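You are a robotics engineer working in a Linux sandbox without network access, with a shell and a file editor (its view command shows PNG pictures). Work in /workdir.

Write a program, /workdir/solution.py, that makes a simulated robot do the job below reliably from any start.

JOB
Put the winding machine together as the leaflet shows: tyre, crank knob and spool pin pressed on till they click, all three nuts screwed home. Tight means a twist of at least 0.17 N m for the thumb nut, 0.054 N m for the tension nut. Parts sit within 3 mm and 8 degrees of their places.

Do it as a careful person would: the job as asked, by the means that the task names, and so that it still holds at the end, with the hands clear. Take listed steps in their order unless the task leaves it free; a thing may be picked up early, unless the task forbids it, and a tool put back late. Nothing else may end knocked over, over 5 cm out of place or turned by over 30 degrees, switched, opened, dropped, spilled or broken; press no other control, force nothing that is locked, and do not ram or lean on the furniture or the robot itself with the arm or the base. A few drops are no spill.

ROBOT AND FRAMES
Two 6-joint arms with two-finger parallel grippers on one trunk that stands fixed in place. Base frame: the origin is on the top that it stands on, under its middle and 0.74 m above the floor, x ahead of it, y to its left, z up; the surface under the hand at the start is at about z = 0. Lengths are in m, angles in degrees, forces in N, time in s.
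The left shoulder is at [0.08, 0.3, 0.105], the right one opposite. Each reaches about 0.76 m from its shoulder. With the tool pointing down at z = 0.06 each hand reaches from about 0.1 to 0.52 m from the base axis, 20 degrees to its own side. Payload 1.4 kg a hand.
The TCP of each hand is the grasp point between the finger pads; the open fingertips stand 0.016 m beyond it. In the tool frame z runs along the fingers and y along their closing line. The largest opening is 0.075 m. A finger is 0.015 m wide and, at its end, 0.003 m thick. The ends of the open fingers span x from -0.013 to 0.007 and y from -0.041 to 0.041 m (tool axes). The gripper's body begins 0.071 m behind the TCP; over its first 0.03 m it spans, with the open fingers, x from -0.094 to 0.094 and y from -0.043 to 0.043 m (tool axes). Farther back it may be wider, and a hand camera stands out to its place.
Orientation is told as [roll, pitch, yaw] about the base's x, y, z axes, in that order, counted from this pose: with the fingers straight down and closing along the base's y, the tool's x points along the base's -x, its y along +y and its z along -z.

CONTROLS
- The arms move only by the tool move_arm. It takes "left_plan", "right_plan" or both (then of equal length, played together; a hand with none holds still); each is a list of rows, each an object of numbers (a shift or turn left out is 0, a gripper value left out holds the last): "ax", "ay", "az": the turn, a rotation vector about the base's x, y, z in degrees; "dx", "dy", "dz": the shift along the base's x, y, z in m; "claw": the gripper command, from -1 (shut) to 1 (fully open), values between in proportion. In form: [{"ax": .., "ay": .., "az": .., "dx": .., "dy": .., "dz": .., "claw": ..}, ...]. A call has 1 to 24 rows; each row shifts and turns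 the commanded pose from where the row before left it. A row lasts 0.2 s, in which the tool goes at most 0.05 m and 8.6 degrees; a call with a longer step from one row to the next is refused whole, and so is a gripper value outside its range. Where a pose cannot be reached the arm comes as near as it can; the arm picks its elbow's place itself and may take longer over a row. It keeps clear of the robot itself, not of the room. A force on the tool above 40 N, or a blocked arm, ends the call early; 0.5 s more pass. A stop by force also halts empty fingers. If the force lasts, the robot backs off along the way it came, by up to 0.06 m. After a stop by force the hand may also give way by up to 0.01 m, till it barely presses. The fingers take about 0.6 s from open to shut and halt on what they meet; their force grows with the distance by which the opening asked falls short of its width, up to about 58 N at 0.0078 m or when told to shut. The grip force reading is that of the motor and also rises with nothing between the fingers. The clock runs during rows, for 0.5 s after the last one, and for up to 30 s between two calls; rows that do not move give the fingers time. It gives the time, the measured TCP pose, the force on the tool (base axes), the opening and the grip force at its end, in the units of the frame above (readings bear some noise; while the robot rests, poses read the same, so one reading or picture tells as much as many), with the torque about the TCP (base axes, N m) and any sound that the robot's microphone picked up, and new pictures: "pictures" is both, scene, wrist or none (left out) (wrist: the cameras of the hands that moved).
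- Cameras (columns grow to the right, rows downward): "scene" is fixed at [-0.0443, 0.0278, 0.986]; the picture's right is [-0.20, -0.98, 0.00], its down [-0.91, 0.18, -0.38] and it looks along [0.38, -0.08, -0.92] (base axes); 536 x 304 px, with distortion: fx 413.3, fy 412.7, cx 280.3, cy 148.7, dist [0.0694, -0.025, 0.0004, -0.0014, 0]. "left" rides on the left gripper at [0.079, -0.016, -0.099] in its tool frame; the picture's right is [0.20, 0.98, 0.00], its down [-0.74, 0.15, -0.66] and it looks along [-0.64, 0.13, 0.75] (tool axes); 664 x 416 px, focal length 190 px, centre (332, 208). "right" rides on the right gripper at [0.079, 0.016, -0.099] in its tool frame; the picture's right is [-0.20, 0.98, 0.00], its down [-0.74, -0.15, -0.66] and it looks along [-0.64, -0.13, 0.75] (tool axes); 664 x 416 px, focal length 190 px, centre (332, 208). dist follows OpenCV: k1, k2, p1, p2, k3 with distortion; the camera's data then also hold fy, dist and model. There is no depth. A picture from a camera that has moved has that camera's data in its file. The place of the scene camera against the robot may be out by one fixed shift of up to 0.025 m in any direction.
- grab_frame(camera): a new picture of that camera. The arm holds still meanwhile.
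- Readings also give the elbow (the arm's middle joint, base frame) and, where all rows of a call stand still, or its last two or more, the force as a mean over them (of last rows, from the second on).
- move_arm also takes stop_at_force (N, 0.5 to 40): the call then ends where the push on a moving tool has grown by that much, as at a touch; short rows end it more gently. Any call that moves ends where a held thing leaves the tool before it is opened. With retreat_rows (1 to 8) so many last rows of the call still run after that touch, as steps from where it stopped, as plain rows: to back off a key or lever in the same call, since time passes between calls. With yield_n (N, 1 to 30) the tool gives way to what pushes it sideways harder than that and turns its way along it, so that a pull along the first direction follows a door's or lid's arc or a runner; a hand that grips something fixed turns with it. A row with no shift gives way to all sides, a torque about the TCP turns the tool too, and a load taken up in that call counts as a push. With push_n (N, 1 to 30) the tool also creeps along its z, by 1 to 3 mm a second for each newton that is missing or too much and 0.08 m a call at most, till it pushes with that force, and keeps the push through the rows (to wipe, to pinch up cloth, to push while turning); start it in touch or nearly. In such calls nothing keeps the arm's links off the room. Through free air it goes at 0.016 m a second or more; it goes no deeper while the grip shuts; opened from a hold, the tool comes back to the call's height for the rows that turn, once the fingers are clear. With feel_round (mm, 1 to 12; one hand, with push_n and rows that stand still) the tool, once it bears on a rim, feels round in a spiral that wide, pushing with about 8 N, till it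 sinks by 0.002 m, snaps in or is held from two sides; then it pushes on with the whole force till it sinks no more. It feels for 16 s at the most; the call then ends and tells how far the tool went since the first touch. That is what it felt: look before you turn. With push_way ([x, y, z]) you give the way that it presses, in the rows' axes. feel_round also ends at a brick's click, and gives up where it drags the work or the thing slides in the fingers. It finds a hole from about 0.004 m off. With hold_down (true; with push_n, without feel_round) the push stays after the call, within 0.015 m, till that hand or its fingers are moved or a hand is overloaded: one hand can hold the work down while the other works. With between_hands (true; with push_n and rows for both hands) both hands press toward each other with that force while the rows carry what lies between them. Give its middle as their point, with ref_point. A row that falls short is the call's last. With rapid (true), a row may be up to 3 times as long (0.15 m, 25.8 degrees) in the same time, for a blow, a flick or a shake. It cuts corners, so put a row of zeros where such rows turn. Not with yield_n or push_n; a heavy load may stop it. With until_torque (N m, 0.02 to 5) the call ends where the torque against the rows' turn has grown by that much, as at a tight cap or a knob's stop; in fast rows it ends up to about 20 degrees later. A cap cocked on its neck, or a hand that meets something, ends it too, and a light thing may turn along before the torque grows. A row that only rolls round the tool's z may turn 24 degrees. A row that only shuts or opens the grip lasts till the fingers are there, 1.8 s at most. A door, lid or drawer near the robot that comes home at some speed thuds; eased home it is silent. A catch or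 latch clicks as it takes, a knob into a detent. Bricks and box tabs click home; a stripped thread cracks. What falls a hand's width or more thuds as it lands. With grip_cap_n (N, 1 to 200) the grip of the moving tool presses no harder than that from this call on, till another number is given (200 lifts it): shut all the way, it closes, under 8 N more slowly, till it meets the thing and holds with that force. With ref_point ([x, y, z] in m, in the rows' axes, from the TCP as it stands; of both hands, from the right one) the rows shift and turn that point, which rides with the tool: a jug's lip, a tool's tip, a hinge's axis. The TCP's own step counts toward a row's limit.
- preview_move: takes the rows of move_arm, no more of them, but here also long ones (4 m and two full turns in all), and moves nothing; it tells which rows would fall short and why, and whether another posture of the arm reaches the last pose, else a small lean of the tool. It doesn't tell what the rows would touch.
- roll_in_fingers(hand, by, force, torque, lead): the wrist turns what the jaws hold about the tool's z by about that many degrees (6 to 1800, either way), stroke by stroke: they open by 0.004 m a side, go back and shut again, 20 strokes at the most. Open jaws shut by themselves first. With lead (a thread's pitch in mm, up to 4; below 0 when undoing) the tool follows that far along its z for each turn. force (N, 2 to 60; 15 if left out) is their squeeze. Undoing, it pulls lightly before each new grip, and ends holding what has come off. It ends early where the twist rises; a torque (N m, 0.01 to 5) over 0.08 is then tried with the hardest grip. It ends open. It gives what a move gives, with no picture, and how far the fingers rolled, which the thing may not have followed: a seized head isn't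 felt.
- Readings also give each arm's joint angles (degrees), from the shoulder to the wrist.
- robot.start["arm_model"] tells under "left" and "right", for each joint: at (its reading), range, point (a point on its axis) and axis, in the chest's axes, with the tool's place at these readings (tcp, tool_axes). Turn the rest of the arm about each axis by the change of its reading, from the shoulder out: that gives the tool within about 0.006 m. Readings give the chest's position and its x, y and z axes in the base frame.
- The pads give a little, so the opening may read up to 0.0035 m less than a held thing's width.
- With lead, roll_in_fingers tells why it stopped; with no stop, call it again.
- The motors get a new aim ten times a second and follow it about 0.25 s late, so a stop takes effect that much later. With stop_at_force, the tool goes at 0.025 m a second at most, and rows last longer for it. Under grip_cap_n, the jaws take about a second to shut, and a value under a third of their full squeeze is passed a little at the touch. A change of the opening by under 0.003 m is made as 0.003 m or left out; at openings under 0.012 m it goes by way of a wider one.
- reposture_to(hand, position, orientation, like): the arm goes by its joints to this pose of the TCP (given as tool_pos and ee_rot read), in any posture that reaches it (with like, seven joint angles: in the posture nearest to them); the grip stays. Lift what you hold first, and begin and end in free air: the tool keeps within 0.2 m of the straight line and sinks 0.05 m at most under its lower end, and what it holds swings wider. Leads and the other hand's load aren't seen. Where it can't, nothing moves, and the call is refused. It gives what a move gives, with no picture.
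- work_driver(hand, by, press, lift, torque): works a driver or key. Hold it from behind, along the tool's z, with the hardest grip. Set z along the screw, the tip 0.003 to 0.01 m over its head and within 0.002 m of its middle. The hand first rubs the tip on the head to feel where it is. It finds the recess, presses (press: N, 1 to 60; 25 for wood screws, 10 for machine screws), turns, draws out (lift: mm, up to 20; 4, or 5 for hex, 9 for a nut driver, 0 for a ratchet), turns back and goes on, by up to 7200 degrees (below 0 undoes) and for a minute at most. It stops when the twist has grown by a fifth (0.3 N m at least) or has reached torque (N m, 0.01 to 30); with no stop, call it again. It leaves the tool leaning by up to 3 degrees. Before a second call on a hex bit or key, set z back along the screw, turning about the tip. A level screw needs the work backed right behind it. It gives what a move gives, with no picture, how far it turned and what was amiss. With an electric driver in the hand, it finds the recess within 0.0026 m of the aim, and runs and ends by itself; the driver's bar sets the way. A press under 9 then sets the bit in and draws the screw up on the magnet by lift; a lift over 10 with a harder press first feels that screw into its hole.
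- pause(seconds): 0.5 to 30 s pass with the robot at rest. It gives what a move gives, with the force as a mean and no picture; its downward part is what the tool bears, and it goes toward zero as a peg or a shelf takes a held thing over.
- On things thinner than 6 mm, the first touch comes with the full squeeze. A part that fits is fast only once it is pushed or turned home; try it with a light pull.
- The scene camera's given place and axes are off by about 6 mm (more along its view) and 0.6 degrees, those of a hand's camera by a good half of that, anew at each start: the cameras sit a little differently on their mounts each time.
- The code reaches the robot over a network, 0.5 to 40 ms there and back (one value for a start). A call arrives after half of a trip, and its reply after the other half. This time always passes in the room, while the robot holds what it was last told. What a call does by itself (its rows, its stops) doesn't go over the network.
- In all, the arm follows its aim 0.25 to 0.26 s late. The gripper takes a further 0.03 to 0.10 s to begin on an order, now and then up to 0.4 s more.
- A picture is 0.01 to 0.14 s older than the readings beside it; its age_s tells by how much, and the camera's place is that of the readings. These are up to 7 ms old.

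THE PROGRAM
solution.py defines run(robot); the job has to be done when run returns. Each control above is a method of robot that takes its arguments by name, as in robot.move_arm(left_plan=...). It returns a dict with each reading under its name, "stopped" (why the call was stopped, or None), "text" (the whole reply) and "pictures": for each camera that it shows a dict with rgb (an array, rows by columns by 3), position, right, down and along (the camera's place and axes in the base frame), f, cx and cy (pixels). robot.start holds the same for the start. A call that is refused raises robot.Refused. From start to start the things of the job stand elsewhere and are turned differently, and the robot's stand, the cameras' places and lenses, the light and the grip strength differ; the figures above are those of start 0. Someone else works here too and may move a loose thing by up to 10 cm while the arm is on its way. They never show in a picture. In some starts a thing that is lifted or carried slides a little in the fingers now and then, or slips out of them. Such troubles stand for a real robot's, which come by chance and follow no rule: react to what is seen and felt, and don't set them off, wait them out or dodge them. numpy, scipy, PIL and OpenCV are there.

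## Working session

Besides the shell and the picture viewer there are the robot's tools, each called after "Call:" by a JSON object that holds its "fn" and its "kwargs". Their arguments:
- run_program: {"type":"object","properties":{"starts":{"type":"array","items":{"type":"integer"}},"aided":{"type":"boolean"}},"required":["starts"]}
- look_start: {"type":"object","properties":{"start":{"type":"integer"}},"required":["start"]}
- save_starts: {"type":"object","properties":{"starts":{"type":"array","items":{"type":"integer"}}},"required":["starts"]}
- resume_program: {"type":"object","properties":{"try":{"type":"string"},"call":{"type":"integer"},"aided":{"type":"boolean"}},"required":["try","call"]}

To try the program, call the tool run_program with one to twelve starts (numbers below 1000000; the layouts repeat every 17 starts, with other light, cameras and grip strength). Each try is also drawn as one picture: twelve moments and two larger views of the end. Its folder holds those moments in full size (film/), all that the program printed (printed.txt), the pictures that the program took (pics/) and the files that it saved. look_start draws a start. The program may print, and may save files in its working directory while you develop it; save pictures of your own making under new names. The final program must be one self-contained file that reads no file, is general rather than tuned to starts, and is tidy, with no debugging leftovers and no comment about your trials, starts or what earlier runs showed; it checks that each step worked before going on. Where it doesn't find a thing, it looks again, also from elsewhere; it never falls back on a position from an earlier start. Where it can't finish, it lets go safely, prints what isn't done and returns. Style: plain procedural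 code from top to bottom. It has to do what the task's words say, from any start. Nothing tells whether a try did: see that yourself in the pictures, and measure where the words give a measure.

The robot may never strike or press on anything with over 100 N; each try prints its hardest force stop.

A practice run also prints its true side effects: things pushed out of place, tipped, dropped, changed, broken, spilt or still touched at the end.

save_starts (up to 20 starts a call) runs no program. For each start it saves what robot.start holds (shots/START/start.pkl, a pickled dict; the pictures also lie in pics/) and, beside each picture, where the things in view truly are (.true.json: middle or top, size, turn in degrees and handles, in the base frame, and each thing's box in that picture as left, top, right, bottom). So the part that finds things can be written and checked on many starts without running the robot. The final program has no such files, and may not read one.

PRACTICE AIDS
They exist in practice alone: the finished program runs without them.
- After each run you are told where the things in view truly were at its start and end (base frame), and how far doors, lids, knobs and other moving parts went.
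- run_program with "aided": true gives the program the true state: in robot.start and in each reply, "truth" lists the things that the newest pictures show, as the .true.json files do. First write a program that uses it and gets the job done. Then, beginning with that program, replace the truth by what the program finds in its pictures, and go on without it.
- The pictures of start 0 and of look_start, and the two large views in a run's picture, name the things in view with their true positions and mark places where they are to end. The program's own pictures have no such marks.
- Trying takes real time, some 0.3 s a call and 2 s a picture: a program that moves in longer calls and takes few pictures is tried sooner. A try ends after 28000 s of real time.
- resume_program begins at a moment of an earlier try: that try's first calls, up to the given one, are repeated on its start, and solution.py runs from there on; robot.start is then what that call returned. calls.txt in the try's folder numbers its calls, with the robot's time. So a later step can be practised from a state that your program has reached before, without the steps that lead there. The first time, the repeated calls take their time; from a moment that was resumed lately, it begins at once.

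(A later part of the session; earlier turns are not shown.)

```bash
cd /workdir && cat src/p1_geo.py src/p2_shapes.py
```

```text
import cv2
import numpy as np
from scipy.optimize import linear_sum_assignment
from scipy.spatial import ConvexHull
from scipy.spatial.transform import Rotation

MM = 1e-3
X, Y, Z = np.eye(3)


def unit(v):
    return v / np.maximum(np.linalg.norm(v, axis=-1, keepdims=True), 1e-12)


def turn(axis, degrees):
    return cv2.Rodrigues(np.radians(degrees) * np.asarray(axis, float))[0]


def rotvec(R):
    return Rotation.from_matrix(R).as_rotvec()


def frame(place=(0, 0, 0), R=None):
    T = np.eye(4)
    T[:3, 3] = place
    if R is not None:
        T[:3, :3] = R
    return T


def inv(T):
    return frame(-T[:3, :3].T @ T[:3, 3], T[:3, :3].T)


def carry(T, points):
    return np.asarray(points) @ T[:3, :3].T + T[:3, 3]


def nudged(T, twist, about=None):
    """T shifted by twist[:3] and turned by twist[3:] about a point (its own origin if none is given)."""
    about = T[:3, 3] if about is None else about
    R = cv2.Rodrigues(np.asarray(twist[3:], float))[0]
    return frame(about + twist[:3] + R @ (T[:3, 3] - about), R @ T[:3, :3])


def twist_between(A, B, about=None):
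    """The twist that takes A to B."""
    about = A[:3, 3] if about is None else about
    D = B @ inv(A)
    return np.r_[carry(D, about) - about, rotvec(D[:3, :3])]


def cross(a, b):
    return a[..., [1, 2, 0]] * b[..., [2, 0, 1]] - a[..., [2, 0, 1]] * b[..., [1, 2, 0]]


def lathe(profile, at=(0, 0), step=1.5):
    """A turned solid; the profile (radius, height in mm) runs from its foot outward and up."""
    rz = np.array(profile, float) * MM
    centre = np.r_[np.array(at) * MM, 0]
    along = np.roll(rz, -1, 0) - rz
    normal = unit(np.c_[along[:, 1], -along[:, 0]])
    edges, walls, rings = [], [], []
    for k, (r, z) in enumerate(rz):
        if r > 0:
            angle = np.linspace(0, 2 * np.pi, int(np.clip(2 * np.pi * r / (step * MM), 12, 90)), endpoint=False)
            out = np.c_[np.cos(angle), np.sin(angle), 0 * angle]
            before, after = normal[k - 1], normal[k]
            convex = np.full(len(out), before[0] * after[1] - before[1] * after[0] > 0)
            edges.append(np.c_[centre + r * out + z * Z, cross(Z, out), before[0] * out + before[1] * Z,
                               after[0] * out + after[1] * Z, convex])
        count = int(along[k, 1] / (step * MM) + 0.2)
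        if r > 0 and count > 0:
            walls += [np.r_[centre[:2], rz[k] + along[k] * (i + 0.5) / count, normal[k]] for i in range(count)]
    levels = np.unique(rz[:, 1])
    for low, high in zip(levels, levels[1:]):
        ends = sorted(sorted(a[0] + d[0] * (z - a[1]) / d[1] for z in (low, high))
                      for a, d in zip(rz, along) if min(a[1], a[1] + d[1]) < (low + high) / 2 < max(a[1], a[1] + d[1]))
        rings += [np.r_[centre[:2], inner[1], outer[0], low, high] for inner, outer in zip(ends[::2], ends[1::2])]
    return dict(edges=edges, walls=walls, rings=rings, hulls=[])


def loft(*sections, step=1.5):
    """A solid through convex sections (height, anticlockwise corners; in mm), from the lowest up."""
    rims = np.array([[(x, y, z) for x, y in corners] for z, corners in sections], float) * MM
    around = np.roll(rims, -1, 1) - rims
    sides = unit(cross(around[:-1] + around[1:], np.diff(rims, axis=0)))
    faces = np.concatenate([0 * sides[:1] - Z, sides, 0 * sides[:1] + Z])
    edges = []
    for level, k in np.ndindex(rims.shape[:2]):
        lines = [(around[level, k], faces[level, k], faces[level + 1, k])]
        if level < len(sides):
            lines.append((rims[level + 1, k] - rims[level, k], sides[level, k - 1], sides[level, k]))
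        for run, one, other in lines:
            count = round(np.linalg.norm(run) / (step * MM))
            edges += [np.r_[rims[level, k] + run * (i + 0.5) / count, unit(run), one, other, 1] for i in range(count)]
    hulls = [np.unique(ConvexHull(np.vstack(pair)).equations.round(7), axis=0) for pair in zip(rims, rims[1:])]
    return dict(edges=edges, walls=[], rings=[], hulls=hulls)


def box(x0, x1, y0, y1):
    return [(x0, y0), (x1, y0), (x1, y1), (x0, y1)]


def shape(*solids):
    whole = {key: [row for solid in solids for row in solid[key]] for key in ('edges', 'walls', 'rings', 'hulls')}
    for key, width in (('edges', 13), ('walls', 6), ('rings', 6)):
        whole[key] = np.vstack(whole[key] + [np.zeros((0, width))])
    return whole


def depth_in(body, points):
    """How far inside the body each point lies; below zero, about how far outside."""
    x, y, inner, outer, low, high = body['rings'].T
    radius, z = np.hypot(points[:, :1] - x, points[:, 1:2] - y), points[:, 2:]
    depths = [np.minimum(np.minimum(np.where(inner > 0, radius - inner, 1), outer - radius), np.minimum(z - low, high - z))]
    depths += [-(points @ hull[:, :3].T + hull[:, 3]).max(1, keepdims=True) for hull in body['hulls']]
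    return np.hstack(depths).max(1)


def hidden(body, points, eye, slack=0.3 * MM):
    """Which points the body hides from the eye (all in the body's frame)."""
    ray = eye - points
    result = np.zeros(len(points), bool)
    if len(body['rings']):
        x, y, inner, outer, low, high = body['rings'].T
        dx, dy, dz = ray[:, :1], ray[:, 1:2], np.where(abs(ray[:, 2:]) < 1e-9, 1e-9, ray[:, 2:])
        px, py, pz = points[:, :1] - x, points[:, 1:2] - y, points[:, 2:]
        a, b = (low - pz) / dz, (high - pz) / dz
        enter, leave = np.maximum(np.minimum(a, b), 0.004), np.minimum(np.maximum(a, b), 1)
        nearest = np.clip(-(px * dx + py * dy) / (dx * dx + dy * dy + 1e-12), enter, leave)
        least, first, last = (np.hypot(px + t * dx, py + t * dy) for t in (nearest, enter, leave))
        result |= ((enter < leave) & (least < outer - slack) & (np.maximum(first, last) > inner + slack)).any(1)
    for hull in body['hulls']:
        rate = ray @ hull[:, :3].T
        t = -(points @ hull[:, :3].T + hull[:, 3] + slack) / np.where(abs(rate) < 1e-12, 1e-12, rate)
        result |= np.where(rate < 0, t, 0).max(1) < np.where(rate >= 0, t, 1).min(1)
    return result


def contour(body, eye):
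    """The body's edges that the eye sees: points, directions, and whether they lie on an outline."""
    edges = body['edges']
    to_eye = eye - edges[:, :3]
    front_a, front_b = (np.sum(to_eye * edges[:, k:k + 3], 1) > 0 for k in (6, 9))
    outline = (front_a != front_b) & (edges[:, 12] > 0)
    keep = outline | (front_a & front_b & (np.sum(edges[:, 6:9] * edges[:, 9:12], 1) < 0.75))
    points, ways, outlines = [edges[keep, :3]], [edges[keep, 3:6]], [outline[keep]]
    x, y, r, z, nr, nz = body['walls'].T
    cosine = (r - nz * (eye[2] - z) / nr) / (np.hypot(eye[0] - x, eye[1] - y) + 1e-9)
    for side in (-1, 1):
        angle = np.arctan2(eye[1] - y, eye[0] - x) + side * np.arccos(np.clip(cosine, -1, 1))
        seen = abs(cosine) < 1
        points.append(np.c_[x + r * np.cos(angle), y + r * np.sin(angle), z][seen])
        ways.append(np.c_[-nz * np.cos(angle), -nz * np.sin(angle), nr][seen])
        outlines.append(seen[seen])
    points, ways, outlines = np.vstack(points), np.vstack(ways), np.concatenate(outlines)
    free = ~hidden(body, points, eye)
    return points[free], ways[free], outlines[free]
POSTS = dict(first=(-71.9, -22), second=(82, -22), spindle=(-25.5, -22), wheel=(26.1, -22), tension=(-44.9, 38), stub=(55, 42))
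DECK = 13
DECK_OUTLINE = box(-101.2, 101.2, -65.4, 65.4)


def post(name, radius, top):
    return lathe([(0, DECK), (radius, DECK), (radius, top - 1.5), (radius - 1, top), (0, top)], POSTS[name])


BASE = shape(loft((2.3, box(-101.3, 101.3, -65.5, 65.5)), (DECK, DECK_OUTLINE), step=3),
             post('first', 2.9, 53), post('second', 2.9, 53), post('spindle', 2.8, 29.2), post('wheel', 2.8, 29.2), post('stub', 2.8, 21.2),
             lathe([(0, DECK), (7.8, DECK), (7.8, 20.9), (3.4, 20.9), (3.4, 33.3), (2.4, 34.3), (2.4, 43.4), (1.4, 44.6), (0, 44.6)],
                   POSTS['tension']))
FINGER_SECTIONS = [(-62, -62, 8.2, 3.5, 25), (-46, -45.2, 7.6, 2.3, 19.1), (-13.2, -29, 6.2, 0.3, 6.8),
                   (2.5, -18.2, 5.6, 0.15, 4.4), (16, -6.3, 5.1, 0, 2.3)]
FINGERS = {side: shape(loft(*[(z, [(far, side * 0.57), (near, side * (0.57 + bevel)), (near, side * (0.57 + thick)),
                                   (far, side * (0.57 + thick))][::side])
                              for z, far, near, bevel, thick in FINGER_SECTIONS], step=2)) for side in (1, -1)}
PALM = shape(loft((-200, box(-62, 20, -68, 68)), (-60, box(-62, 20, -68, 68)), step=200))


def turned(*profile):
    return shape(lathe(profile))


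def bore(radius, depth, at):
    """The upper rim of a round hole."""
    rim = lathe([(radius, depth), (radius, 0), (radius + 1, 0), (radius + 1, depth)], at)
    return dict(edges=rim['edges'][:1], walls=[], rings=[], hulls=[])


def square_bore(half, depth):
    """The upper rim of a square hole."""
    rims = np.array(loft((depth - 1, box(-half, half, -half, half)), (depth, box(-half, half, -half, half)))['edges'])
    rim = rims[rims[:, 2] > (depth - 0.1) * MM]
    rim[:, 6:9] *= -1
    return dict(edges=[rim], walls=[], rings=[], hulls=[])


def nut(radius, collar, hole):
    return turned((hole, 0), (collar, 0), (collar, 4.6), (radius, 4.6), (radius, 13.9), (hole, 13.9))


CRANK_HALF = [(-9.8, -5.3), (-8.5, -8.3), (-5.5, -9.6), (31.3, -7.2), (34.4, -5.9), (35.7, -2.9)]
CRANK_OUTLINE = CRANK_HALF + [(x, -y) for x, y in CRANK_HALF[::-1]]
CRANK_THROW = 27.9
BAR_HOLES = dict(first=(-76.9, 3.2), spindle=(-30.6, 6.35), wheel=(21, 9.35), second=(76.9, 3.2))
BODIES = {
    'spindle': turned((0, 0.2), (10.9, 0.2), (10.9, 1.7), (7.95, 1.7), (7.95, 12.5), (5.95, 14.9), (5.95, 31.6), (2.55, 31.6),
                      (2.55, 44.8), (1.55, 46), (0, 46)),
    'tyre': turned((8.05, 1.2), (12.85, 1.2), (12.85, 8.6), (8.05, 8.6)),
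    'wheel': shape(lathe([(0, 0.3), (37.7, 0.3), (37.7, 11.4), (31.8, 11.4), (31.8, 5.3), (11.7, 5.3), (8.85, 8.7), (8.85, 35.6), (0, 35.6)]),
                   loft((35.6, box(-4.5, 4.5, -4.5, 4.5)), (44.5, box(-4.5, 4.5, -4.5, 4.5)), (46, box(-3.5, 3.5, -3.5, 3.5)))),
    'spacer': turned((3.2, 0.5), (7.65, 0.5), (7.65, 19.5), (3.2, 19.5)),
    'bar': shape(loft((0.25, box(-90.9, 90.9, -15, 15)), (7.8, box(-90.9, 90.9, -15, 15)), step=2.5),
                 *[bore(radius, 7.8, (x, 0)) for x, radius in BAR_HOLES.values()]),
    'thumb nut': nut(11.9, 8.4, 2.9),
    'disc': turned((4.5, 0), (10.7, 0), (13, 3), (10.7, 6), (4.5, 6), (3.6, 5), (3.6, 1)),
    'tension nut': nut(10.6, 7.3, 2.5),
    'crank': shape(loft((0.2, CRANK_OUTLINE), (8.9, CRANK_OUTLINE)), square_bore(4.55, 8.9),
                   lathe([(0, 8.9), (3, 8.9), (3, 17.8), (2, 19), (0, 19)], (CRANK_THROW, 0))),
    'knob': turned((3.9, 0.4), (6.5, 0.4), (6.8, 5.6), (8.35, 14), (8.2, 23), (5.7, 27.4), (0, 27.4), (0, 10), (3.9, 10)),
    'spool pin': turned((3.6, 0.2), (9.9, 0.2), (9.9, 11.7), (2.95, 11.7), (2.95, 54), (1.45, 57), (0, 57), (0, 9), (3.6, 9)),
    'bobbin': turned((3.1, 0.3), (10, 0.3), (10, 1), (4.35, 1), (4.35, 11), (10, 11), (10, 11.7), (3.1, 11.7)),
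    'spool': turned((4, 0.7), (13.9, 0.7), (13.9, 3.2), (13.1, 3.2), (13.1, 39.9), (13.9, 39.9), (13.9, 42.4), (4, 42.4)),
}
TRAY_FLOOR, TRAY_RIM = 6, 13
TRAYS = [shape(loft((0, box(-120, 120, -half, half)), (TRAY_FLOOR, box(-120, 120, -half, half)), step=400),
               *[loft((0, side), (TRAY_RIM, side), step=4)
                 for side in (box(-120, -115, -half, half), box(115, 120, -half, half),
                              box(-120, 120, -half, 5 - half), box(-120, 120, half - 5, half))]) for half in (100, 115)]
DARK, METAL = ((-0.9, 0.06, 0.06), (0.35, 0.13, 0.14)), ((0, 0.05, 0.06), (1.2, 0.12, 0.14))
WHITE = (0.28, 0.04, 0.08), (0.3, 0.1, 0.11)
COLOURS = {'spindle': METAL, 'tyre': DARK, 'wheel': ((-0.5, 0.85, 0.06), (0.5, 0.3, 0.2)), 'spacer': DARK, 'bar': WHITE,
           'thumb nut': ((-0.15, 0.22, 0.95), (0.7, 0.18, 0.4)), 'disc': METAL, 'tension nut': DARK, 'crank': DARK,
           'knob': ((0.12, 0.19, 0.31), (0.35, 0.12, 0.12)), 'spool pin': WHITE, 'bobbin': METAL,
           'spool': ((0, 0.45, 0.25), (0.7, 0.4, 0.3))}
```

```bash
cd /workdir && cat src/p3_see.py src/p4_arm.py
```

```text
def pixels(shot, points):
    local = (points - shot['pose'][:3, 3]) @ shot['pose'][:3, :3]
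    return local[..., :2] / np.maximum(local[..., 2:], 1e-4) * shot['f'] + shot['centre']


def sample(image, uv, how=cv2.INTER_LINEAR):
    return cv2.remap(image, uv.astype(np.float32), None, how)


def in_picture(shot, uv, margin=3):
    height, width = shot['image'].shape[:2]
    return (uv[..., 0] > margin) & (uv[..., 1] > margin) & (uv[..., 0] < width - margin) & (uv[..., 1] < height - margin)


def visible_edges(shot, body, T, screens=()):
    """The body's edges in a shot: world points, pixels, normals in the picture, outline flags."""
    eye = shot['pose'][:3, 3]
    points, ways, outline = contour(body, carry(inv(T), eye))
    points, ways = carry(T, points), ways @ T[:3, :3].T
    uv = pixels(shot, points)
    keep = in_picture(shot, uv)
    for screen, where in screens:
        back = inv(where)
        keep[keep] = ~hidden(screen, carry(back, points[keep]), carry(back, eye), -0.6 * MM)
    tangent = unit(pixels(shot, points + 0.1 * MM * ways) - uv)
    return points[keep], uv[keep], np.c_[tangent[:, 1], -tangent[:, 0]][keep], outline[keep]


def edge_offsets(shot, uv, normal, reach):
    """How far along each normal the likeliest edge lies, and how clear it is (0 to 1)."""
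    s = np.arange(-round(4 * reach) - 2, round(4 * reach) + 3) / 2
    spots = uv[:, None] + s[:, None] * normal[:, None]
    gx, gy = sample(shot['gx'], spots, cv2.INTER_CUBIC), sample(shot['gy'], spots, cv2.INTER_CUBIC)
    nx, ny = normal.T.astype(np.float32)[:, :, None, None]
    across, along = ((gx * nx + gy * ny) ** 2).sum(2), ((gx * ny - gy * nx) ** 2).sum(2)
    clear = np.maximum(across - along, 0) / (across + along + shot['noise'])
    left, middle, right = (np.sqrt(across[:, k:k + len(s) - 2]) for k in range(3))
    peak = (middle >= left) & (middle >= right)
    merit = peak * clear[:, 1:-1] * np.sqrt(middle) * np.exp(-0.5 * (s[1:-1] / reach) ** 2)
    rows, best = np.arange(len(uv)), merit.argmax(1)
    left, middle, right = left[rows, best], middle[rows, best], right[rows, best]
    offset = s[best + 1] + np.clip(0.25 * (right - left) / np.maximum(2 * middle - left - right, 1e-6), -0.25, 0.25)
    return offset, (merit[rows, best] > 0) * clear[rows, best + 1]


def pixel_gradient(shot, points, normal):
    """Pixels along the normal per metre that a point moves."""
    R = shot['pose'][:3, :3]
    local = (points - shot['pose'][:3, 3]) @ R
    return np.c_[normal, -np.sum(normal * local[:, :2], 1) / local[:, 2]] * shot['f'] / local[:, 2:] @ R.T


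def develop(picture):
    """A picture with its colour gradients, and per pixel the direction (as a double angle) of a sharp edge there."""
    image = picture['rgb'].astype(np.float32)
    smooth = cv2.GaussianBlur(image, (0, 0), 0.5)
    gx, gy = (cv2.Scharr(smooth, cv2.CV_32F, *order, scale=1 / 32) for order in ((1, 0), (0, 1)))
    xx, yy, xy = (np.einsum('ijk,ijk->ij', a, b) for a, b in ((gx, gx), (gy, gy), (gx, gy)))
    noise = 8 * float(np.percentile((xx + yy)[::4, ::4], 35)) + 4
    slope = np.sqrt(xx + yy)
    ridge = np.clip(3 * (slope - 0.85 * cv2.GaussianBlur(slope, (0, 0), 1.5)) / (slope + noise ** 0.5), 0, 1)
    edges = np.dstack([xx - yy, 2 * xy]) * (ridge / (xx + yy + noise / 4))[..., None]
    return dict(image=image, gx=gx, gy=gy, noise=noise, edges=edges, f=picture['f'], centre=np.array([picture['cx'], picture['cy']]) - 0.5)


def agreement(shot, body, T, screens, shifts, most=1000):
    """For each shift of a body, how much of its edges lies along the picture's; and how much there is to see."""
    points, _, normal, outline = visible_edges(shot, body, T, screens)
    if len(points) < 4:
        return np.zeros(len(shifts)), 0
    every = 1 + len(points) // most
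    points, normal, worth = points[::every], normal[::every], np.where(outline, 1, 0.6)[::every] * every
    wanted = np.c_[normal[:, 0] ** 2 - normal[:, 1] ** 2, 2 * normal[:, 0] * normal[:, 1]] * worth[:, None]
    R, eye = shot['pose'][:3, :3], shot['pose'][:3, 3]
    lens = np.array([[shot['f'], 0, 0], [0, shot['f'], 0], [*shot['centre'], 1]])
    u, v, depth = (np.add.outer(a, b) for a, b in zip(np.float32(shifts @ R @ lens).T, np.float32((points - eye) @ R @ lens).T))
    field = cv2.remap(shot['edges'], u / depth, v / depth, cv2.INTER_LINEAR)
    return field.reshape(len(shifts), -1) @ np.float32(wanted.ravel()), worth.sum()


def grid(x, y, z=0, step=0.6):
    """Shifts up to so many millimetres either way."""
    ticks = [np.arange(-round(reach / step), round(reach / step) + 1) * step * MM for reach in (x, y, z)]
    return np.stack(np.meshgrid(*ticks), -1).reshape(-1, 3)


def search(views, poses, shifts):
    """Of the poses, each with any of the shifts, the one whose edges agree best with the views; and how well."""
    best = -1, poses[0]
    for T in poses:
        scores = [agreement(shot, body, T @ on, screens, shifts) for shot, body, on, screens in views]
        merit = sum(score for score, _ in scores) / (sum(count for _, count in scores) + 8)
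        if merit.max() > best[0]:
            best = merit.max(), frame(shifts[merit.argmax()]) @ T
    return best[1], best[0]


def edge_terms(shot, body, T, reach, screens):
    """Normal equations for the twist of a body that lays its edges on the picture's, and the share that lie on them."""
    points, uv, normal, outline = visible_edges(shot, body, T, screens)
    if len(points) < 4:
        return np.zeros((6, 6)), np.zeros(6), np.zeros(2)
    offset, clear = edge_offsets(shot, uv, normal, reach)
    gradient = pixel_gradient(shot, points, normal)
    rates = np.c_[gradient, cross(points - T[:3, 3], gradient)]
    scatter = max(0.45, reach / 2)
    worth = np.where(outline, 1, 0.4)
    weight = worth * clear / (scatter + offset ** 2 / scatter) ** 2
    return rates.T @ (rates * weight[:, None]), rates.T @ (weight * offset), np.array([worth @ (clear / (1 + offset ** 2)), worth.sum()])


def settle(views, T, spread, reaches=(3, 2, 1.5, 1, 1), guess=None, wobble=None):
    """Fits a pose to the edges in views (shot, body, pose of the body on T, screens); spread is its prior covariance.

    Gives the pose, the information that the edges hold on it, and the share of them that were found."""
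    pose = T if guess is None else guess
    for reach in reaches:
        info, pull, found = np.zeros((6, 6)), np.zeros(6), np.zeros(2)
        for shot, body, on, screens in views:
            H, b, share = edge_terms(shot, body, pose @ on, reach, screens)
            lever = screws(np.tile(pose[:3, 3], (3, 1)), np.eye(3), (pose @ on)[:3, 3])
            lever = np.c_[np.eye(6)[:, :3], lever]
            H, b = lever.T @ H @ lever, lever.T @ b
            soften = np.eye(6) if wobble is None else np.linalg.inv(np.eye(6) + H @ wobble)
            info, pull, found = info + soften @ H, pull + soften @ b, found + share
        moved = twist_between(T, pose)
        pose = nudged(T, spread @ np.linalg.solve(np.eye(6) + info @ spread, pull + info @ moved))
    return pose, info, found[0] / (found[1] + 3)


def screws(points, axes, about):
    """As columns, the twists about a point that unit turns round the given axes cause."""
    return np.r_[cross(axes, about - points).T, axes.T]


def spread_of(shift, tilt):
    """A pose covariance from deviations along (mm) and about (degrees) the three axes."""
    return np.diag(np.r_[np.broadcast_to(shift, 3) * MM, np.radians(np.broadcast_to(tilt, 3))] ** 2)


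def greenness(image):
    red, green = image[..., 0], image[..., 1]
    return (green - red) / (green + red + 20)


def green_only(shot):
    """The shot with nothing in it but the base's green."""
    mask = np.clip((cv2.GaussianBlur(greenness(shot['image']), (0, 0), 1) - 0.04) * 12, 0, 1) * 200
    return dict(shot, **develop(dict(rgb=np.dstack([mask, mask]), f=shot['f'], cx=shot['centre'][0] + 0.5, cy=shot['centre'][1] + 0.5)))
JOINTS = [0, 1, 3, 4, 5, 6]
DOWN = np.diag([-1.0, 1, -1])
BACKLASH = np.radians(0.08)
ARM_ERRORS = np.r_[[6 * MM] * 3, np.radians([1] * 3), np.radians([2.5] * 6), [3 * MM] * 3, np.radians([0.3] * 3)]
JOINT_NOISE = np.radians(0.1)
cell = {}


def tool_reading(reply, hand):
    return frame(reply[hand + '_tool_pos'], Rotation.from_euler('xyz', reply[hand + '_ee_rot'], degrees=True).as_matrix() @ DOWN)


def camera_reading(picture):
    return frame(picture['position'], Rotation.from_matrix(np.c_[picture['right'], picture['down'], picture['along']]).as_matrix())


def new_arm(start, hand):
    model, chest = start['arm_model'][hand], np.array(start['chest position'])
    at = np.radians(model['at'])[JOINTS]
    return dict(hand=hand, side=1 if hand == 'left' else -1, at=at, q=at, slack=np.zeros(6), errors=np.zeros(18),
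                limits=np.radians(model['range'])[JOINTS] + np.radians([1, -1]),
                points=np.array(model['point'])[JOINTS] + chest, axes=unit(np.array(model['axis'])[JOINTS]),
                tool=frame(model['tcp'] + chest, Rotation.from_matrix(np.transpose(model['tool_axes'])).as_matrix()),
                mount=inv(tool_reading(start, hand)) @ camera_reading(start['pictures'][hand]),
                width=start[hand + '_width'], covariance=np.diag(ARM_ERRORS ** 2), sightings=[], mount_terms=(np.zeros((6, 6)), np.zeros(6)))


def chain(arm, q, root=np.eye(4)):
    """The tool's pose at these joint angles, with a point on each joint's axis and its direction."""
    T, points, axes = root, [], []
    for point, axis, angle in zip(arm['points'], arm['axes'], q - arm['at']):
        points.append(T[:3, :3] @ point + T[:3, 3])
        axes.append(T[:3, :3] @ axis)
        R = cv2.Rodrigues(angle * axis)[0]
        T = T @ frame(point - R @ point, R)
    return T @ arm['tool'], np.array(points), np.array(axes)


def true_chain(arm, q):
    """The same with the arm's errors as far as they have been learnt."""
    return chain(arm, q + arm['errors'][6:12], nudged(np.eye(4), arm['errors'][:6], arm['points'][0]))


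def joints_now(arm):
    return arm['q'] - BACKLASH * arm['slack']


def tool_now(arm):
    return true_chain(arm, joints_now(arm))[0]


def camera_on_tool(arm):
    return nudged(arm['mount'], arm['errors'][12:])


def solve(arm, T, q, model=true_chain):
    """Joint angles within their limits that put the tool at T, its place before its bearing; and what is left over."""
    weight = np.array([1, 1, 1, 0.03, 0.03, 0.03])
    low, high = arm['limits'].T
    for _ in range(30):
        pose, points, axes = model(arm, q)
        miss, rates = twist_between(pose, T), screws(points, axes, pose[:3, 3]) * weight[:, None]
        free = np.ones(6, bool)
        for _ in range(2):
            step = np.linalg.solve((rates * free).T @ (rates * free) + 1e-7 * np.eye(6), (rates * free).T @ (miss * weight))
            free &= ~((q <= low) & (step < 0) | (q >= high) & (step > 0))
        if abs(step).max() < 1e-4:
            break
        q = np.clip(q + step * min(1, 0.5 / abs(step).max()), low, high)
    return q, miss


def take_readings(reply):
    cell['reply'] = reply
    for hand, arm in cell['arms'].items():
        rough = np.radians(reply[hand + '_joint angles'])[JOINTS]
        pose, points, axes = chain(arm, rough)
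        weight = np.array([1, 1, 1, 0.06, 0.06, 0.06])
        rates = screws(points, axes, pose[:3, 3]) * weight[:, None]
        q = rough + np.linalg.solve(rates.T @ rates + 0.06 ** 2 * np.eye(6), rates.T @ (twist_between(pose, tool_reading(reply, hand)) * weight))
        arm['slack'] = np.clip(arm['slack'] + (q - arm['q']) / 0.004, -1, 1)
        arm.update(q=q, width=reply[hand + '_width'], force=np.array(reply[hand + '_force']))
    return reply


def camera_rates(arm, q, about):
    """The camera's pose, and its twists about a point per unit of each of the arm's errors."""
    tool, points, axes = true_chain(arm, q)
    camera = tool @ camera_on_tool(arm)
    root, eye, turned = np.tile(arm['points'][0], (3, 1)), np.tile(camera[:3, 3], (3, 1)), tool[:3, :3]
    return camera, np.c_[np.eye(6)[:, :3], screws(root, np.eye(3), about), screws(points, axes, about),
                         np.r_[turned, 0 * turned], screws(eye, turned.T, about)]


def calibrate():
    """Fits both arms' errors, and the places where the base has stood, to all sightings of the base."""
    arms, places = list(cell['arms'].values()), cell['places']
    size = 36 + 3 * len(places)
    for _ in range(2):
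        H = np.diag(np.r_[ARM_ERRORS ** -2, ARM_ERRORS ** -2, np.full(size - 36, 100.0)])
        b = -np.diag(H) * np.r_[arms[0]['errors'], arms[1]['errors'], np.zeros(size - 36)]
        for k, arm in enumerate(arms):
            mount = slice(18 * k + 12, 18 * k + 18)
            info, seen = arm['mount_terms']
            H[mount, mount] += info
            b[mount] += info @ (seen - arm['errors'][12:])
            for q, index, camera_on_base, info in arm['sightings']:
                base = places[index]
                camera, rates = camera_rates(arm, q, base[:3, 3])
                miss = twist_between(camera, base @ camera_on_base, base[:3, 3])
                axes = np.kron(np.eye(2), base[:3, :3])
                info = axes @ info @ axes.T
                info = np.linalg.solve(np.eye(6) + info @ rates[:, 6:12] @ rates[:, 6:12].T * JOINT_NOISE ** 2, info)
                info = info / (1 + miss @ info @ miss / 40)
                row = np.zeros((6, size))
                row[:, 18 * k:18 * k + 18], row[:, 36 + 3 * index:39 + 3 * index] = rates, -np.eye(6)[:, [0, 1, 5]]
                H, b = H + row.T @ info @ row, b + row.T @ info @ miss
        covariance = np.linalg.inv(H)
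        step = covariance @ b
        for k, arm in enumerate(arms):
            own = np.r_[18 * k:18 * k + 18, size - 3:size]
            arm.update(errors=arm['errors'] + step[18 * k:18 * k + 18], covariance=covariance[np.ix_(own, own)])
        for index, (x, y, yaw) in enumerate(step[36:].reshape(-1, 3)):
            places[index] = nudged(places[index], np.array([x, y, 0, 0, 0, yaw]))


def finger_frames(tool, width):
    return [(FINGERS[side], tool @ frame((0, side * width / 2, 0))) for side in (1, -1)]


def shot_from(arm, picture):
    shot = develop(picture)
    q = joints_now(arm)
    tool = true_chain(arm, q)[0]
    return dict(shot, arm=arm, q=q, tool=tool, pose=tool @ camera_on_tool(arm), hand=finger_frames(tool, arm['width']) + [(PALM, tool)])


def look(arm):
    return shot_from(arm, cell['robot'].grab_frame(camera=arm['hand'])['pictures'][arm['hand']])


def measure_mount(arm, shot):
    """Learns how the camera sits on the hand from the outline of the open fingers."""
    shot = dict(shot, pose=arm['mount'])
    steps = np.arange(-10, 11) * MM
    shifts = np.stack(np.meshgrid(steps, steps, steps), -1).reshape(-1, 3)
    fingers = finger_frames(np.eye(4), arm['width'])
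    upper = [(shape(loft((-200, box(-70, 20, -70, 70)), (-42, box(-70, 20, -70, 70)), step=200)), np.eye(4))]
    merit = np.zeros(len(shifts))
    for body, T in fingers:
        points, _, normal, outline = visible_edges(shot, body, T, upper)
        uv = pixels(shot, points[outline] + shifts[:, None])
        across = sample(shot['gx'], uv).sum(2) * normal[outline, 0] + sample(shot['gy'], uv).sum(2) * normal[outline, 1]
        merit += np.sqrt(abs(across)).sum(1)
    eye = frame(arm['mount'][:3, 3])
    views = [(shot, body, inv(eye) @ T, upper) for body, T in fingers]
    pose, info, found = settle(views, eye, spread_of(3, 0.3), (2, 1.5, 1, 1, 1), frame(shifts[merit.argmax()]) @ eye)
    seen = -twist_between(eye, pose)
    arm['mount_terms'] = (np.linalg.solve(np.eye(6) + info @ spread_of(0.2, 0.2), info), seen)
    arm['errors'][12:] = seen
    return found


def base_spread(shot):
    """How far off the base may appear in a shot, as a covariance."""
    arm = shot['arm']
    rates = camera_rates(arm, shot['q'], cell['places'][-1][:3, 3])[1]
    both = np.c_[rates, -np.eye(6)[:, [0, 1, 5]]]
    return both @ arm['covariance'] @ both.T + rates[:, 6:12] @ rates[:, 6:12].T * JOINT_NOISE ** 2


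def sight_base(shot, screens=(), guess=None):
    """Finds the base near where it should be in a shot, and learns from it. Gives its pose in that shot, or None."""
    base, spread = cell['places'][-1], base_spread(shot)
    screens = shot['hand'] + list(screens)
    doubt = np.sqrt(np.trace(spread[:3, :3]) + 0.01 * np.trace(spread[3:, 3:]))
    guesses = [base if guess is None else guess]
    if doubt > 2 * MM:
        top = shape(loft((DECK - 0.1, DECK_OUTLINE), (DECK, DECK_OUTLINE), step=4))
        guesses.append(settle([(green_only(shot), top, np.eye(4), screens)], base, 4 * spread, (20, 14, 10, 6, 3, 2), guesses[0])[0])
    fits = [settle([(shot, BASE, np.eye(4), screens)], base, 4 * spread, guess=guess) for guess in guesses]
    pose, info, found = max(fits, key=lambda fit: fit[2])
    shot['found'] = found
    if found < 0.35:
        return None
    axes = np.kron(np.eye(2), pose[:3, :3])
    shot['arm']['sightings'].append((shot['q'], len(cell['places']) - 1, inv(pose) @ shot['pose'], axes.T @ info @ axes / 4))
    return pose
```

```bash
cd /workdir && cat src/p5_move.py src/p6_base.py src/p7_find.py
```

```text
ROW_KEYS = ('dx', 'dy', 'dz', 'ax', 'ay', 'az')


def pointing(place, yaw, lean=0):
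    """A tool pose with the fingers down and the camera looking toward the yaw; a lean swings the tips that way."""
    return frame(place, turn(Z, yaw) @ turn(Y, -lean) @ DOWN)


def bearing_from(arm, place):
    x, y = (place - arm['points'][0])[:2]
    return np.degrees(np.arctan2(y, x))


def posture(arm, T):
    """Joint angles for a pose, and by how many degrees the tool's bearing falls short (180 if its place does)."""
    q, miss = solve(arm, T, np.radians([-bearing_from(arm, T[:3, 3]), 20, 100, 60, 90, 0]))
    return q, np.degrees(np.linalg.norm(miss[3:])) if np.linalg.norm(miss[:3]) < 4 * MM else 180


def claw(width):
    return float(np.clip(width / 0.0375 - 1, -1, 1))


def send(arm, rows, **options):
    for k in range(0, len(rows), 24):
        reply = take_readings(cell['robot'].move_arm(**{arm['hand'] + '_plan': rows[k:k + 24]}, **options))
        if reply['stopped']:
            break
    return reply


def row_between(A, B):
    step = twist_between(A, B)
    return dict(zip(ROW_KEYS, np.r_[step[:3], np.degrees(step[3:])].tolist()))


def sweep(arm, start, end, pace):
    """Postures from one to another, a row apart: round the arm's foot, the height changing evenly."""
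    foot = true_chain(arm, start)[1][0]
    ends = [true_chain(arm, q)[0] for q in (start, end)]
    polar = np.array([[np.hypot(*(T[:2, 3] - foot[:2])), np.arctan2(*(T[1::-1, 3] - foot[1::-1])), T[2, 3]] for T in ends])
    way = np.linalg.norm((polar[1] - polar[0]) * [1, polar[:, 0].max(), 1])
    count = int(np.ceil(max(way / pace, np.linalg.norm(twist_between(*ends)[3:]) / np.radians(7.5), 0.01)))
    while True:
        path = []
        for share in np.arange(1, count) / count:
            q = start + share * (end - start)
            radius, angle, height = polar[0] + share * (polar[1] - polar[0])
            place = foot[0] + radius * np.cos(angle), foot[1] + radius * np.sin(angle), height
            path.append(solve(arm, frame(place, true_chain(arm, q)[0][:3, :3]), q)[0])
        poses = [chain(arm, q)[0] for q in [start] + path + [end]]
        steps = np.array([twist_between(*pair) for pair in zip(poses, poses[1:])])
        if max(np.linalg.norm(steps[:, :3], axis=1).max() / 0.049, np.linalg.norm(steps[:, 3:], axis=1).max() / np.radians(8.5)) < 1:
            return path + [end]
        count += 1 + count // 8


def glide(arm, goals, pace=0.045, width=None, **options):
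    """Takes the tool through poses, each reached as nearly as the arm can."""
    path = [joints_now(arm)]
    for T in goals:
        path += sweep(arm, path[-1], posture(arm, T)[0], pace)
    poses = [chain(arm, q)[0] for q in path]
    rows = [row_between(*pair) for pair in zip(poses, poses[1:])]
    if width is not None:
        rows[0]['claw'] = claw(width)
    return send(arm, rows, **options)


def shift_of(way):
    return frame(np.array(way, float))


def travel(arm, T, height=0.11, **options):
    """Goes to a pose by way of a safe height."""
    here = tool_now(arm)
    goals = [shift_of(Z * (height - pose[2, 3])) @ pose for pose in (here, T) if pose[2, 3] < height - 3 * MM]
    return glide(arm, goals + [T], **options)


def arrive(arm, T, within=1.0 * MM, tries=4):
    """Corrects the last move until the tool is there."""
    for _ in range(tries):
        miss = twist_between(tool_now(arm), T)
        if np.linalg.norm(miss * [1, 1, 0.6, 0.04, 0.04, 0.02]) < within:
            break
        glide(arm, [T])


def set_jaws(arm, width, **options):
    return send(arm, [dict(claw=claw(width))], **options)
GROUND_STEP = 4 * MM
GROUND = np.dstack(np.meshgrid(np.arange(0, 0.62, GROUND_STEP), np.arange(-0.62, 0.62, GROUND_STEP), 0))
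PINS = shape(*[post(name, 2.9, top) for name, top in (('first', 53), ('second', 53), ('spindle', 29.2), ('wheel', 29.2), ('tension', 44.6))])
CALIBRATION_STATIONS = [(-45, 0.24, 0.17, 0), (-60, 0.3, 0.13, 25), (-75, 0.24, 0.13, 0), (-45, 0.34, 0.11, 0), (-20, 0.33, 0.13, 0),
                        (-10, 0.26, 0.22, 20), (15, 0.24, 0.15, 0), (-30, 0.2, 0.12, -15), (-40, 0.38, 0.2, 25), (-30, 0.3, 0.11, -15)]


def yaw_of(T):
    return np.degrees(np.arctan2(T[1, 0], T[0, 0]))


def wrapped(degrees, period=360):
    return (degrees + period / 2) % period - period / 2


def polar(arm, bearing, radius, height):
    """A place round the arm's foot; bearings count away from the other arm."""
    return np.r_[(arm['points'][0] + radius * turn(Z, bearing * arm['side'])[:, 0])[:2], height]


def unscreened(shot, points):
    """Which points lie in a shot and are not behind the hand."""
    eye = shot['pose'][:3, 3]
    free = in_picture(shot, pixels(shot, points))
    for body, T in shot['hand']:
        free[free] = ~hidden(body, carry(inv(T), points[free]), carry(inv(T), eye), -2 * MM)
    return free


def ground_map(shot, image, height):
    """An image of a shot laid out on the ground, and where the shot shows that ground."""
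    points = GROUND + height * MM * Z
    return sample(image, pixels(shot, points)), unscreened(shot, points.reshape(-1, 3)).reshape(points.shape[:2])


def spot_rectangle(evidence, halves):
    """Where on the ground the evidence fills a rectangle and stops at its sides, and how well."""
    around = np.dstack(np.meshgrid(*[np.arange(-48, 49) * GROUND_STEP / MM] * 2))
    best = -1, None
    for yaw in range(-90, 90, 3):
        outside = (abs(around @ turn(Z, yaw)[:2, :2]) - halves).max(2)
        kernel = (outside < 20) * np.where(outside < 0, 1, -1) / np.sum(outside < 0)
        merit = cv2.filter2D(np.float32(evidence), -1, kernel, borderType=cv2.BORDER_CONSTANT)
        if merit.max() > best[0]:
            best = merit.max(), frame(GROUND.reshape(-1, 3)[merit.argmax()], turn(Z, yaw))
    return best[1], best[0]


def spot_base(shot):
    """Where a shot shows a green plate of the base's size, either way round; None if nowhere."""
    green, seen = ground_map(shot, greenness(shot['image']), DECK)
    pose, merit = spot_rectangle(seen * np.where(green > 0.07, 1, -0.3), DECK_OUTLINE[2])
    return pose if merit > 0.3 else None


def right_way_round(shot, rough):
    """The base's pose in a shot, told from its half turn by the posts; None if they don't tell."""
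    top = shape(loft((DECK - 0.1, DECK_OUTLINE), (DECK, DECK_OUTLINE), step=4))
    spread = spread_of(15, (4, 4, 6))
    pose = settle([(green_only(shot), top, np.eye(4), shot['hand'])], rough, spread, (10, 6, 4, 3, 2))[0]
    fits = [settle([(shot, BASE, np.eye(4), shot['hand'])], pose @ frame(R=turn(Z, yaw)), spread)[0] for yaw in (0, 180)]
    merits = [search([(shot, PINS, np.eye(4), shot['hand'])], [fit], grid(2, 2, 0, 1))[1] for fit in fits]
    print('way round', np.round(merits, 2).tolist())
    return fits[np.argmax(merits)] if max(merits) > min(merits) + 0.1 else None


def station_pose(arm, station, target):
    """The tool at a station (bearing, radius, height, lean), turned so that a target shows beside the fingers."""
    place = polar(arm, *station[:3])
    ahead = bearing_from(arm, place)
    toward = np.degrees(np.arctan2(*(target - place + 0.03 * turn(Z, ahead)[:, 0])[1::-1]))
    aside = np.clip(250 * (np.linalg.norm((target - place)[:2]) - 0.06), 0, 40) * (1 if station[0] % 2 else -1)
    return pointing(place, ahead + np.clip(wrapped(toward + aside - ahead), -100, 100), station[3])


def find_base(arm):
    """Looks for the base from one station after another, and notes where it stands."""
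    for station in CALIBRATION_STATIONS:
        travel(arm, station_pose(arm, station, np.array([0.3, 0, 0])))
        shot = look(arm)
        rough = spot_base(shot)
        pose = None if rough is None else right_way_round(shot, rough)
        if pose is not None:
            cell['places'].append(frame(pose[:3, 3] * [1, 1, 0], turn(Z, yaw_of(pose))))
            calibrate()
            if sight_base(shot, guess=pose) is not None:
                calibrate()
                return True
            cell['places'].pop()
    return False


def learn_arm(arm):
    """Pictures the base from many postures, to learn how the arm differs from its readings."""
    for station in CALIBRATION_STATIONS:
        travel(arm, station_pose(arm, station, cell['places'][-1][:3, 3]))
        shot = look(arm)
        rough = None if arm['sightings'] else spot_base(shot)
        pose = sight_base(shot, guess=None if rough is None else right_way_round(shot, rough))
        print('learn', shot['found'], None if pose is None else twist_between(cell['places'][-1], pose) * [1e3, 1e3, 1e3, 57, 57, 57])
        calibrate()
    return len(arm['sightings']) > 4


def park(arm):
    travel(arm, pointing(polar(arm, 15, 0.22, 0.16), 15 * arm['side']), 0.13)
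TILE = 60
KEYED = ('bar', 'crank')
REVERSIBLE = ('tyre', 'spacer', 'disc', 'bobbin', 'spool')
ON_STANDS = ('bar', 'disc')
USUAL_TILTS = {'tension nut': (0, 35), 'thumb nut': (0, 35), 'spacer': (0, 45, 90), 'knob': (0, 90), 'spool pin': (0, 85, 100)}
FALLEN_TILTS = (25, 50, 75, 90, 105, 140, 180)


def middle_of(body):
    return (body['edges'][:, :3].min(0) + body['edges'][:, :3].max(0)) / 2


def filling(body):
    """Points spread through a body."""
    points = middle_of(body) + grid(*np.ptp(body['edges'][:, :3], axis=0) / 2 / MM, 2.3)
    return points[depth_in(body, points) > 0]


FILLINGS = {name: filling(body) for name, body in BODIES.items()}


def place_of(name, T):
    return carry(T, middle_of(BODIES[name]))


def tilt_of(T):
    return np.degrees(np.arccos(np.clip(T[2, 2], -1, 1)))


def levelled(T):
    """T turned by the least angle that makes its axis upright."""
    return frame(T[:3, 3], turn(unit(cross(T[:3, 2], Z)), tilt_of(T)) @ T[:3, :3])


def ground_blend(shots, images, height):
    """One map of the ground from an image of each shot, the nearer shots counting more."""
    total, weights = 0, 1e-9
    for shot, image in zip(shots, images):
        values, seen = ground_map(shot, image, height)
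        weight = cv2.erode(np.float32(seen), np.ones((3, 3))) * (0.25 / np.linalg.norm(GROUND - shot['pose'][:3, 3], axis=2)) ** 6
        total, weights = total + weight * values, weights + weight
    return total / weights, weights > 0.1


def nearest_shots(shots, place, count):
    """The shots that show a place best."""
    around = place * [1, 1, 0] + grid(15, 15, 0, 15) + 10 * MM * Z
    worth = [unscreened(shot, around).mean() ** 2 / np.linalg.norm(place - shot['pose'][:3, 3]) for shot in shots]
    return [shots[k] for k in np.argsort(worth)[::-1][:count] if worth[k] > max(1.5, 0.55 * max(worth))]


def find_tray(shots, side):
    """The grey tray on one side of the base, as (body, pose); None if there is none."""
    warmth, seen = ground_blend(shots, [(s['image'][..., 0] - s['image'][..., 2]) / (s['image'].sum(2) + 30) for s in shots], TRAY_FLOOR)
    near = seen & (GROUND[..., 0] > 0.1) & (GROUND[..., 0] < 0.5) & (side * (GROUND[..., 1] - cell['places'][-1][1, 3]) > 0.05)
    threshold = np.mean(np.percentile(warmth[near], [8, 70]))
    fits = []
    for body in TRAYS:
        rough, merit = spot_rectangle(near * np.where(warmth < threshold, 1, -0.5), body['edges'][:, :2].max(0) / MM - 5)
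        views = [(shot, body, np.eye(4), shot['hand']) for shot in nearest_shots(shots, rough[:3, 3], 5)]
        if merit > 0.3 and views:
            pose, _, found = settle(views, rough, spread_of((5, 5, 1), (0.2, 0.2, 3)), (5, 3, 2, 1.5), wobble=spread_of(1, 0.2))
            fits.append((found, body, pose))
    if not fits:
        return None
    _, body, pose = max(fits, key=lambda fit: fit[0])
    return body, frame(pose[:3, 3] * [1, 1, 0], turn(Z, yaw_of(pose)))


def floor_at(places):
    """The height of whatever surface lies at each place."""
    height = np.zeros(len(places))
    for body, T in cell['trays']:
        height[(abs(carry(inv(T), places)[:, :2]) < body['edges'][:, :2].max(0) - 3 * MM).all(1)] = TRAY_FLOOR * MM
    height[(abs(carry(inv(cell['places'][-1]), places)[:, :2]) < np.array(DECK_OUTLINE[2]) * MM).all(1)] = DECK * MM
    return height


def colour_match(shot, name, points):
    """How like a part's colour the shot is at each point (0 to 1): by brightness, red to green and green to blue."""
    if 'light' not in shot:
        shot['light'] = np.median(shot['image'][::6, ::6]) + 8
    colour = sample(shot['image'], pixels(shot, points)[None])[0] + 8
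    traits = np.log(np.c_[colour.mean(1) / shot['light'], colour[:, :2] / colour[:, 1:]])
    usual, scatter = COLOURS[name]
    return np.exp(-0.5 * np.sum(((traits - usual) / scatter) ** 2, 1))


def likeness(shots, name, T, screens=()):
    """How well shots bear out a part at a pose, by its edges and its colour."""
    scores, counts, matches = 0, 30, []
    for shot in shots:
        score, count = agreement(shot, BODIES[name], T, shot['hand'] + list(screens), grid(1, 1, 0, 0.5))
        points = carry(T, FILLINGS[name][::1 + len(FILLINGS[name]) // 150])
        points = points[unscreened(shot, points)]
        scores, counts = scores + score.max(), counts + count
        matches += list(colour_match(shot, name, points)) if len(points) else []
    return scores / counts * min(1, 2 * np.mean(matches or [0]))


def attitudes(name, tilts):
    """A part's poses at these tilts and all bearings, its middle over the origin and its lowest point level with it."""
    body = BODIES[name]
    points = body['edges'][:, :3] - middle_of(body)
    for tilt in tilts:
        lean = turn(X if name in KEYED else Y, tilt)
        leant = points @ lean.T
        swing = np.hypot(*leant[:, :2].T).max() * (1 if name in KEYED else np.sin(np.radians(tilt)))
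        span = 180 if name == 'bar' or name in REVERSIBLE and tilt == 90 else 360
        for yaw in np.linspace(0, span, int(np.radians(span) * swing / (5 * MM)) + 1, endpoint=False):
            yield frame(-leant[:, 2].min() * Z, turn(Z, yaw) @ lean) @ frame(-middle_of(body))


def tiles_round(shots, middle, reach):
    """Square patches of ground round a place, each with the shots that show it best."""
    soft = [dict(shot, edges=cv2.GaussianBlur(shot['edges'], (0, 0), 0.9)) for shot in shots]
    tiles = [(place, nearest_shots(soft, place, 2)) for place in middle * [1, 1, 0] + grid(*reach, 0, TILE)]
    return [tile for tile in tiles if tile[1]]


def scan(tiles, name, tilts, reach=TILE / 2):
    """The poses on the tiles that suit a part's edges best, the likeliest first."""
    body, poses, results = BODIES[name], list(attitudes(name, tilts)), []
    for place, shots in tiles:
        shifts = grid(reach, reach, 0, 2)
        shifts[:, 2] = floor_at(place + shifts)
        shifts = np.vstack([shifts, shifts + 7 * MM * Z]) if name in ON_STANDS else shifts
        colour = np.mean([np.maximum(*[colour_match(shot, name, place + shifts + z * MM * Z) for z in (3, 9)]) for shot in shots], 0)
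        if np.sum(colour > 0.3) < 6:
            continue
        merits = []
        for T in poses:
            scores = [agreement(shot, body, frame(place) @ T, shot['hand'], shifts, 90) for shot in shots]
            merits.append(sum(score for score, _ in scores) / (sum(count for _, count in scores) + 30))
        merits = np.array(merits) * np.minimum(1, 0.6 + colour)
        for _ in range(2):
            k, i = np.unravel_index(merits.argmax(), merits.shape)
            results.append((merits[k, i], place + shifts[i], frame(place + shifts[i]) @ poses[k]))
            merits[:, np.linalg.norm(shifts - shifts[i], axis=1) < 14 * MM] = -1
    kept = []
    for result in sorted(results, key=lambda result: -result[0]):
        if all(np.linalg.norm(result[1] - other[1]) > 14 * MM for other in kept):
            kept.append(result)
    return [T for _, _, T in kept]


def examine(shots, name, rough):
    """Fits a part to the shots from a rough pose; gives how well they bear it out, and the pose."""
    body = BODIES[name]
    views = [(shot, body, np.eye(4), shot['hand']) for shot in shots]
    centre = frame(middle_of(body))
    centred = [(shot, body, inv(centre), screens) for shot, _, _, screens in views]
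    starts = [rough]
    if name in KEYED or name in ('knob', 'spool pin') and tilt_of(rough) > 60:
        starts.append(nudged(rough, np.r_[0, 0, 0, 0, 0, np.pi], place_of(name, rough)))
    if name == 'wheel':
        starts = [rough @ frame(R=turn(Z, yaw)) for yaw in (0, 22, 45, 67)]
    fits = []
    for T in starts:
        free = settle(centred, T @ centre, spread_of(3, 10), (2.5, 2, 1.5, 1, 1), wobble=spread_of(0.6, 0.2))[0]
        fits.append((1, free @ inv(centre)))
        if tilt_of(free) < 20 or tilt_of(T) < 1:
            level = T if tilt_of(T) < 1 else levelled(free) @ inv(centre)
            fits.append((1.1, settle(views, level, spread_of(2, (0, 0, 8)), (2, 1.5, 1, 1), wobble=spread_of(0.6, 0.2))[0]))
    return max(((favour * likeness(shots, name, T), T) for favour, T in fits), key=lambda fit: fit[0])


def identify(shots, tiles, names, fallen=False):
    """Tells which of the named parts lie where on the tiles: a list of things, each with its name, pose and merit."""
    options = []
    for name in dict.fromkeys(names):
        for rough in scan(tiles, name, FALLEN_TILTS if fallen else USUAL_TILTS.get(name, (0,)))[:2 if name == 'bar' else 7]:
            merit, T = examine(nearest_shots(shots, place_of(name, rough), 4), name, rough)
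            options.append(dict(name=name, pose=T, merit=merit, place=place_of(name, T)))
    spots = []
    for option in sorted(options, key=lambda option: -option['merit']):
        option['spot'] = next((k for k, spot in enumerate(spots) if np.linalg.norm((spot - option['place'])[:2]) < 12 * MM), len(spots))
        spots += [option['place']] * (option['spot'] == len(spots))
    merits, best = np.zeros((len(names), len(spots))), {}
    for option in sorted(options, key=lambda option: option['merit']):
        merits[np.array(names) == option['name'], option['spot']] = option['merit']
        best[option['name'], option['spot']] = option
    cell['options'] = options
    return [best[names[row], spot] for row, spot in zip(*linear_sum_assignment(-merits)) if merits[row, spot] > 0.12]
```

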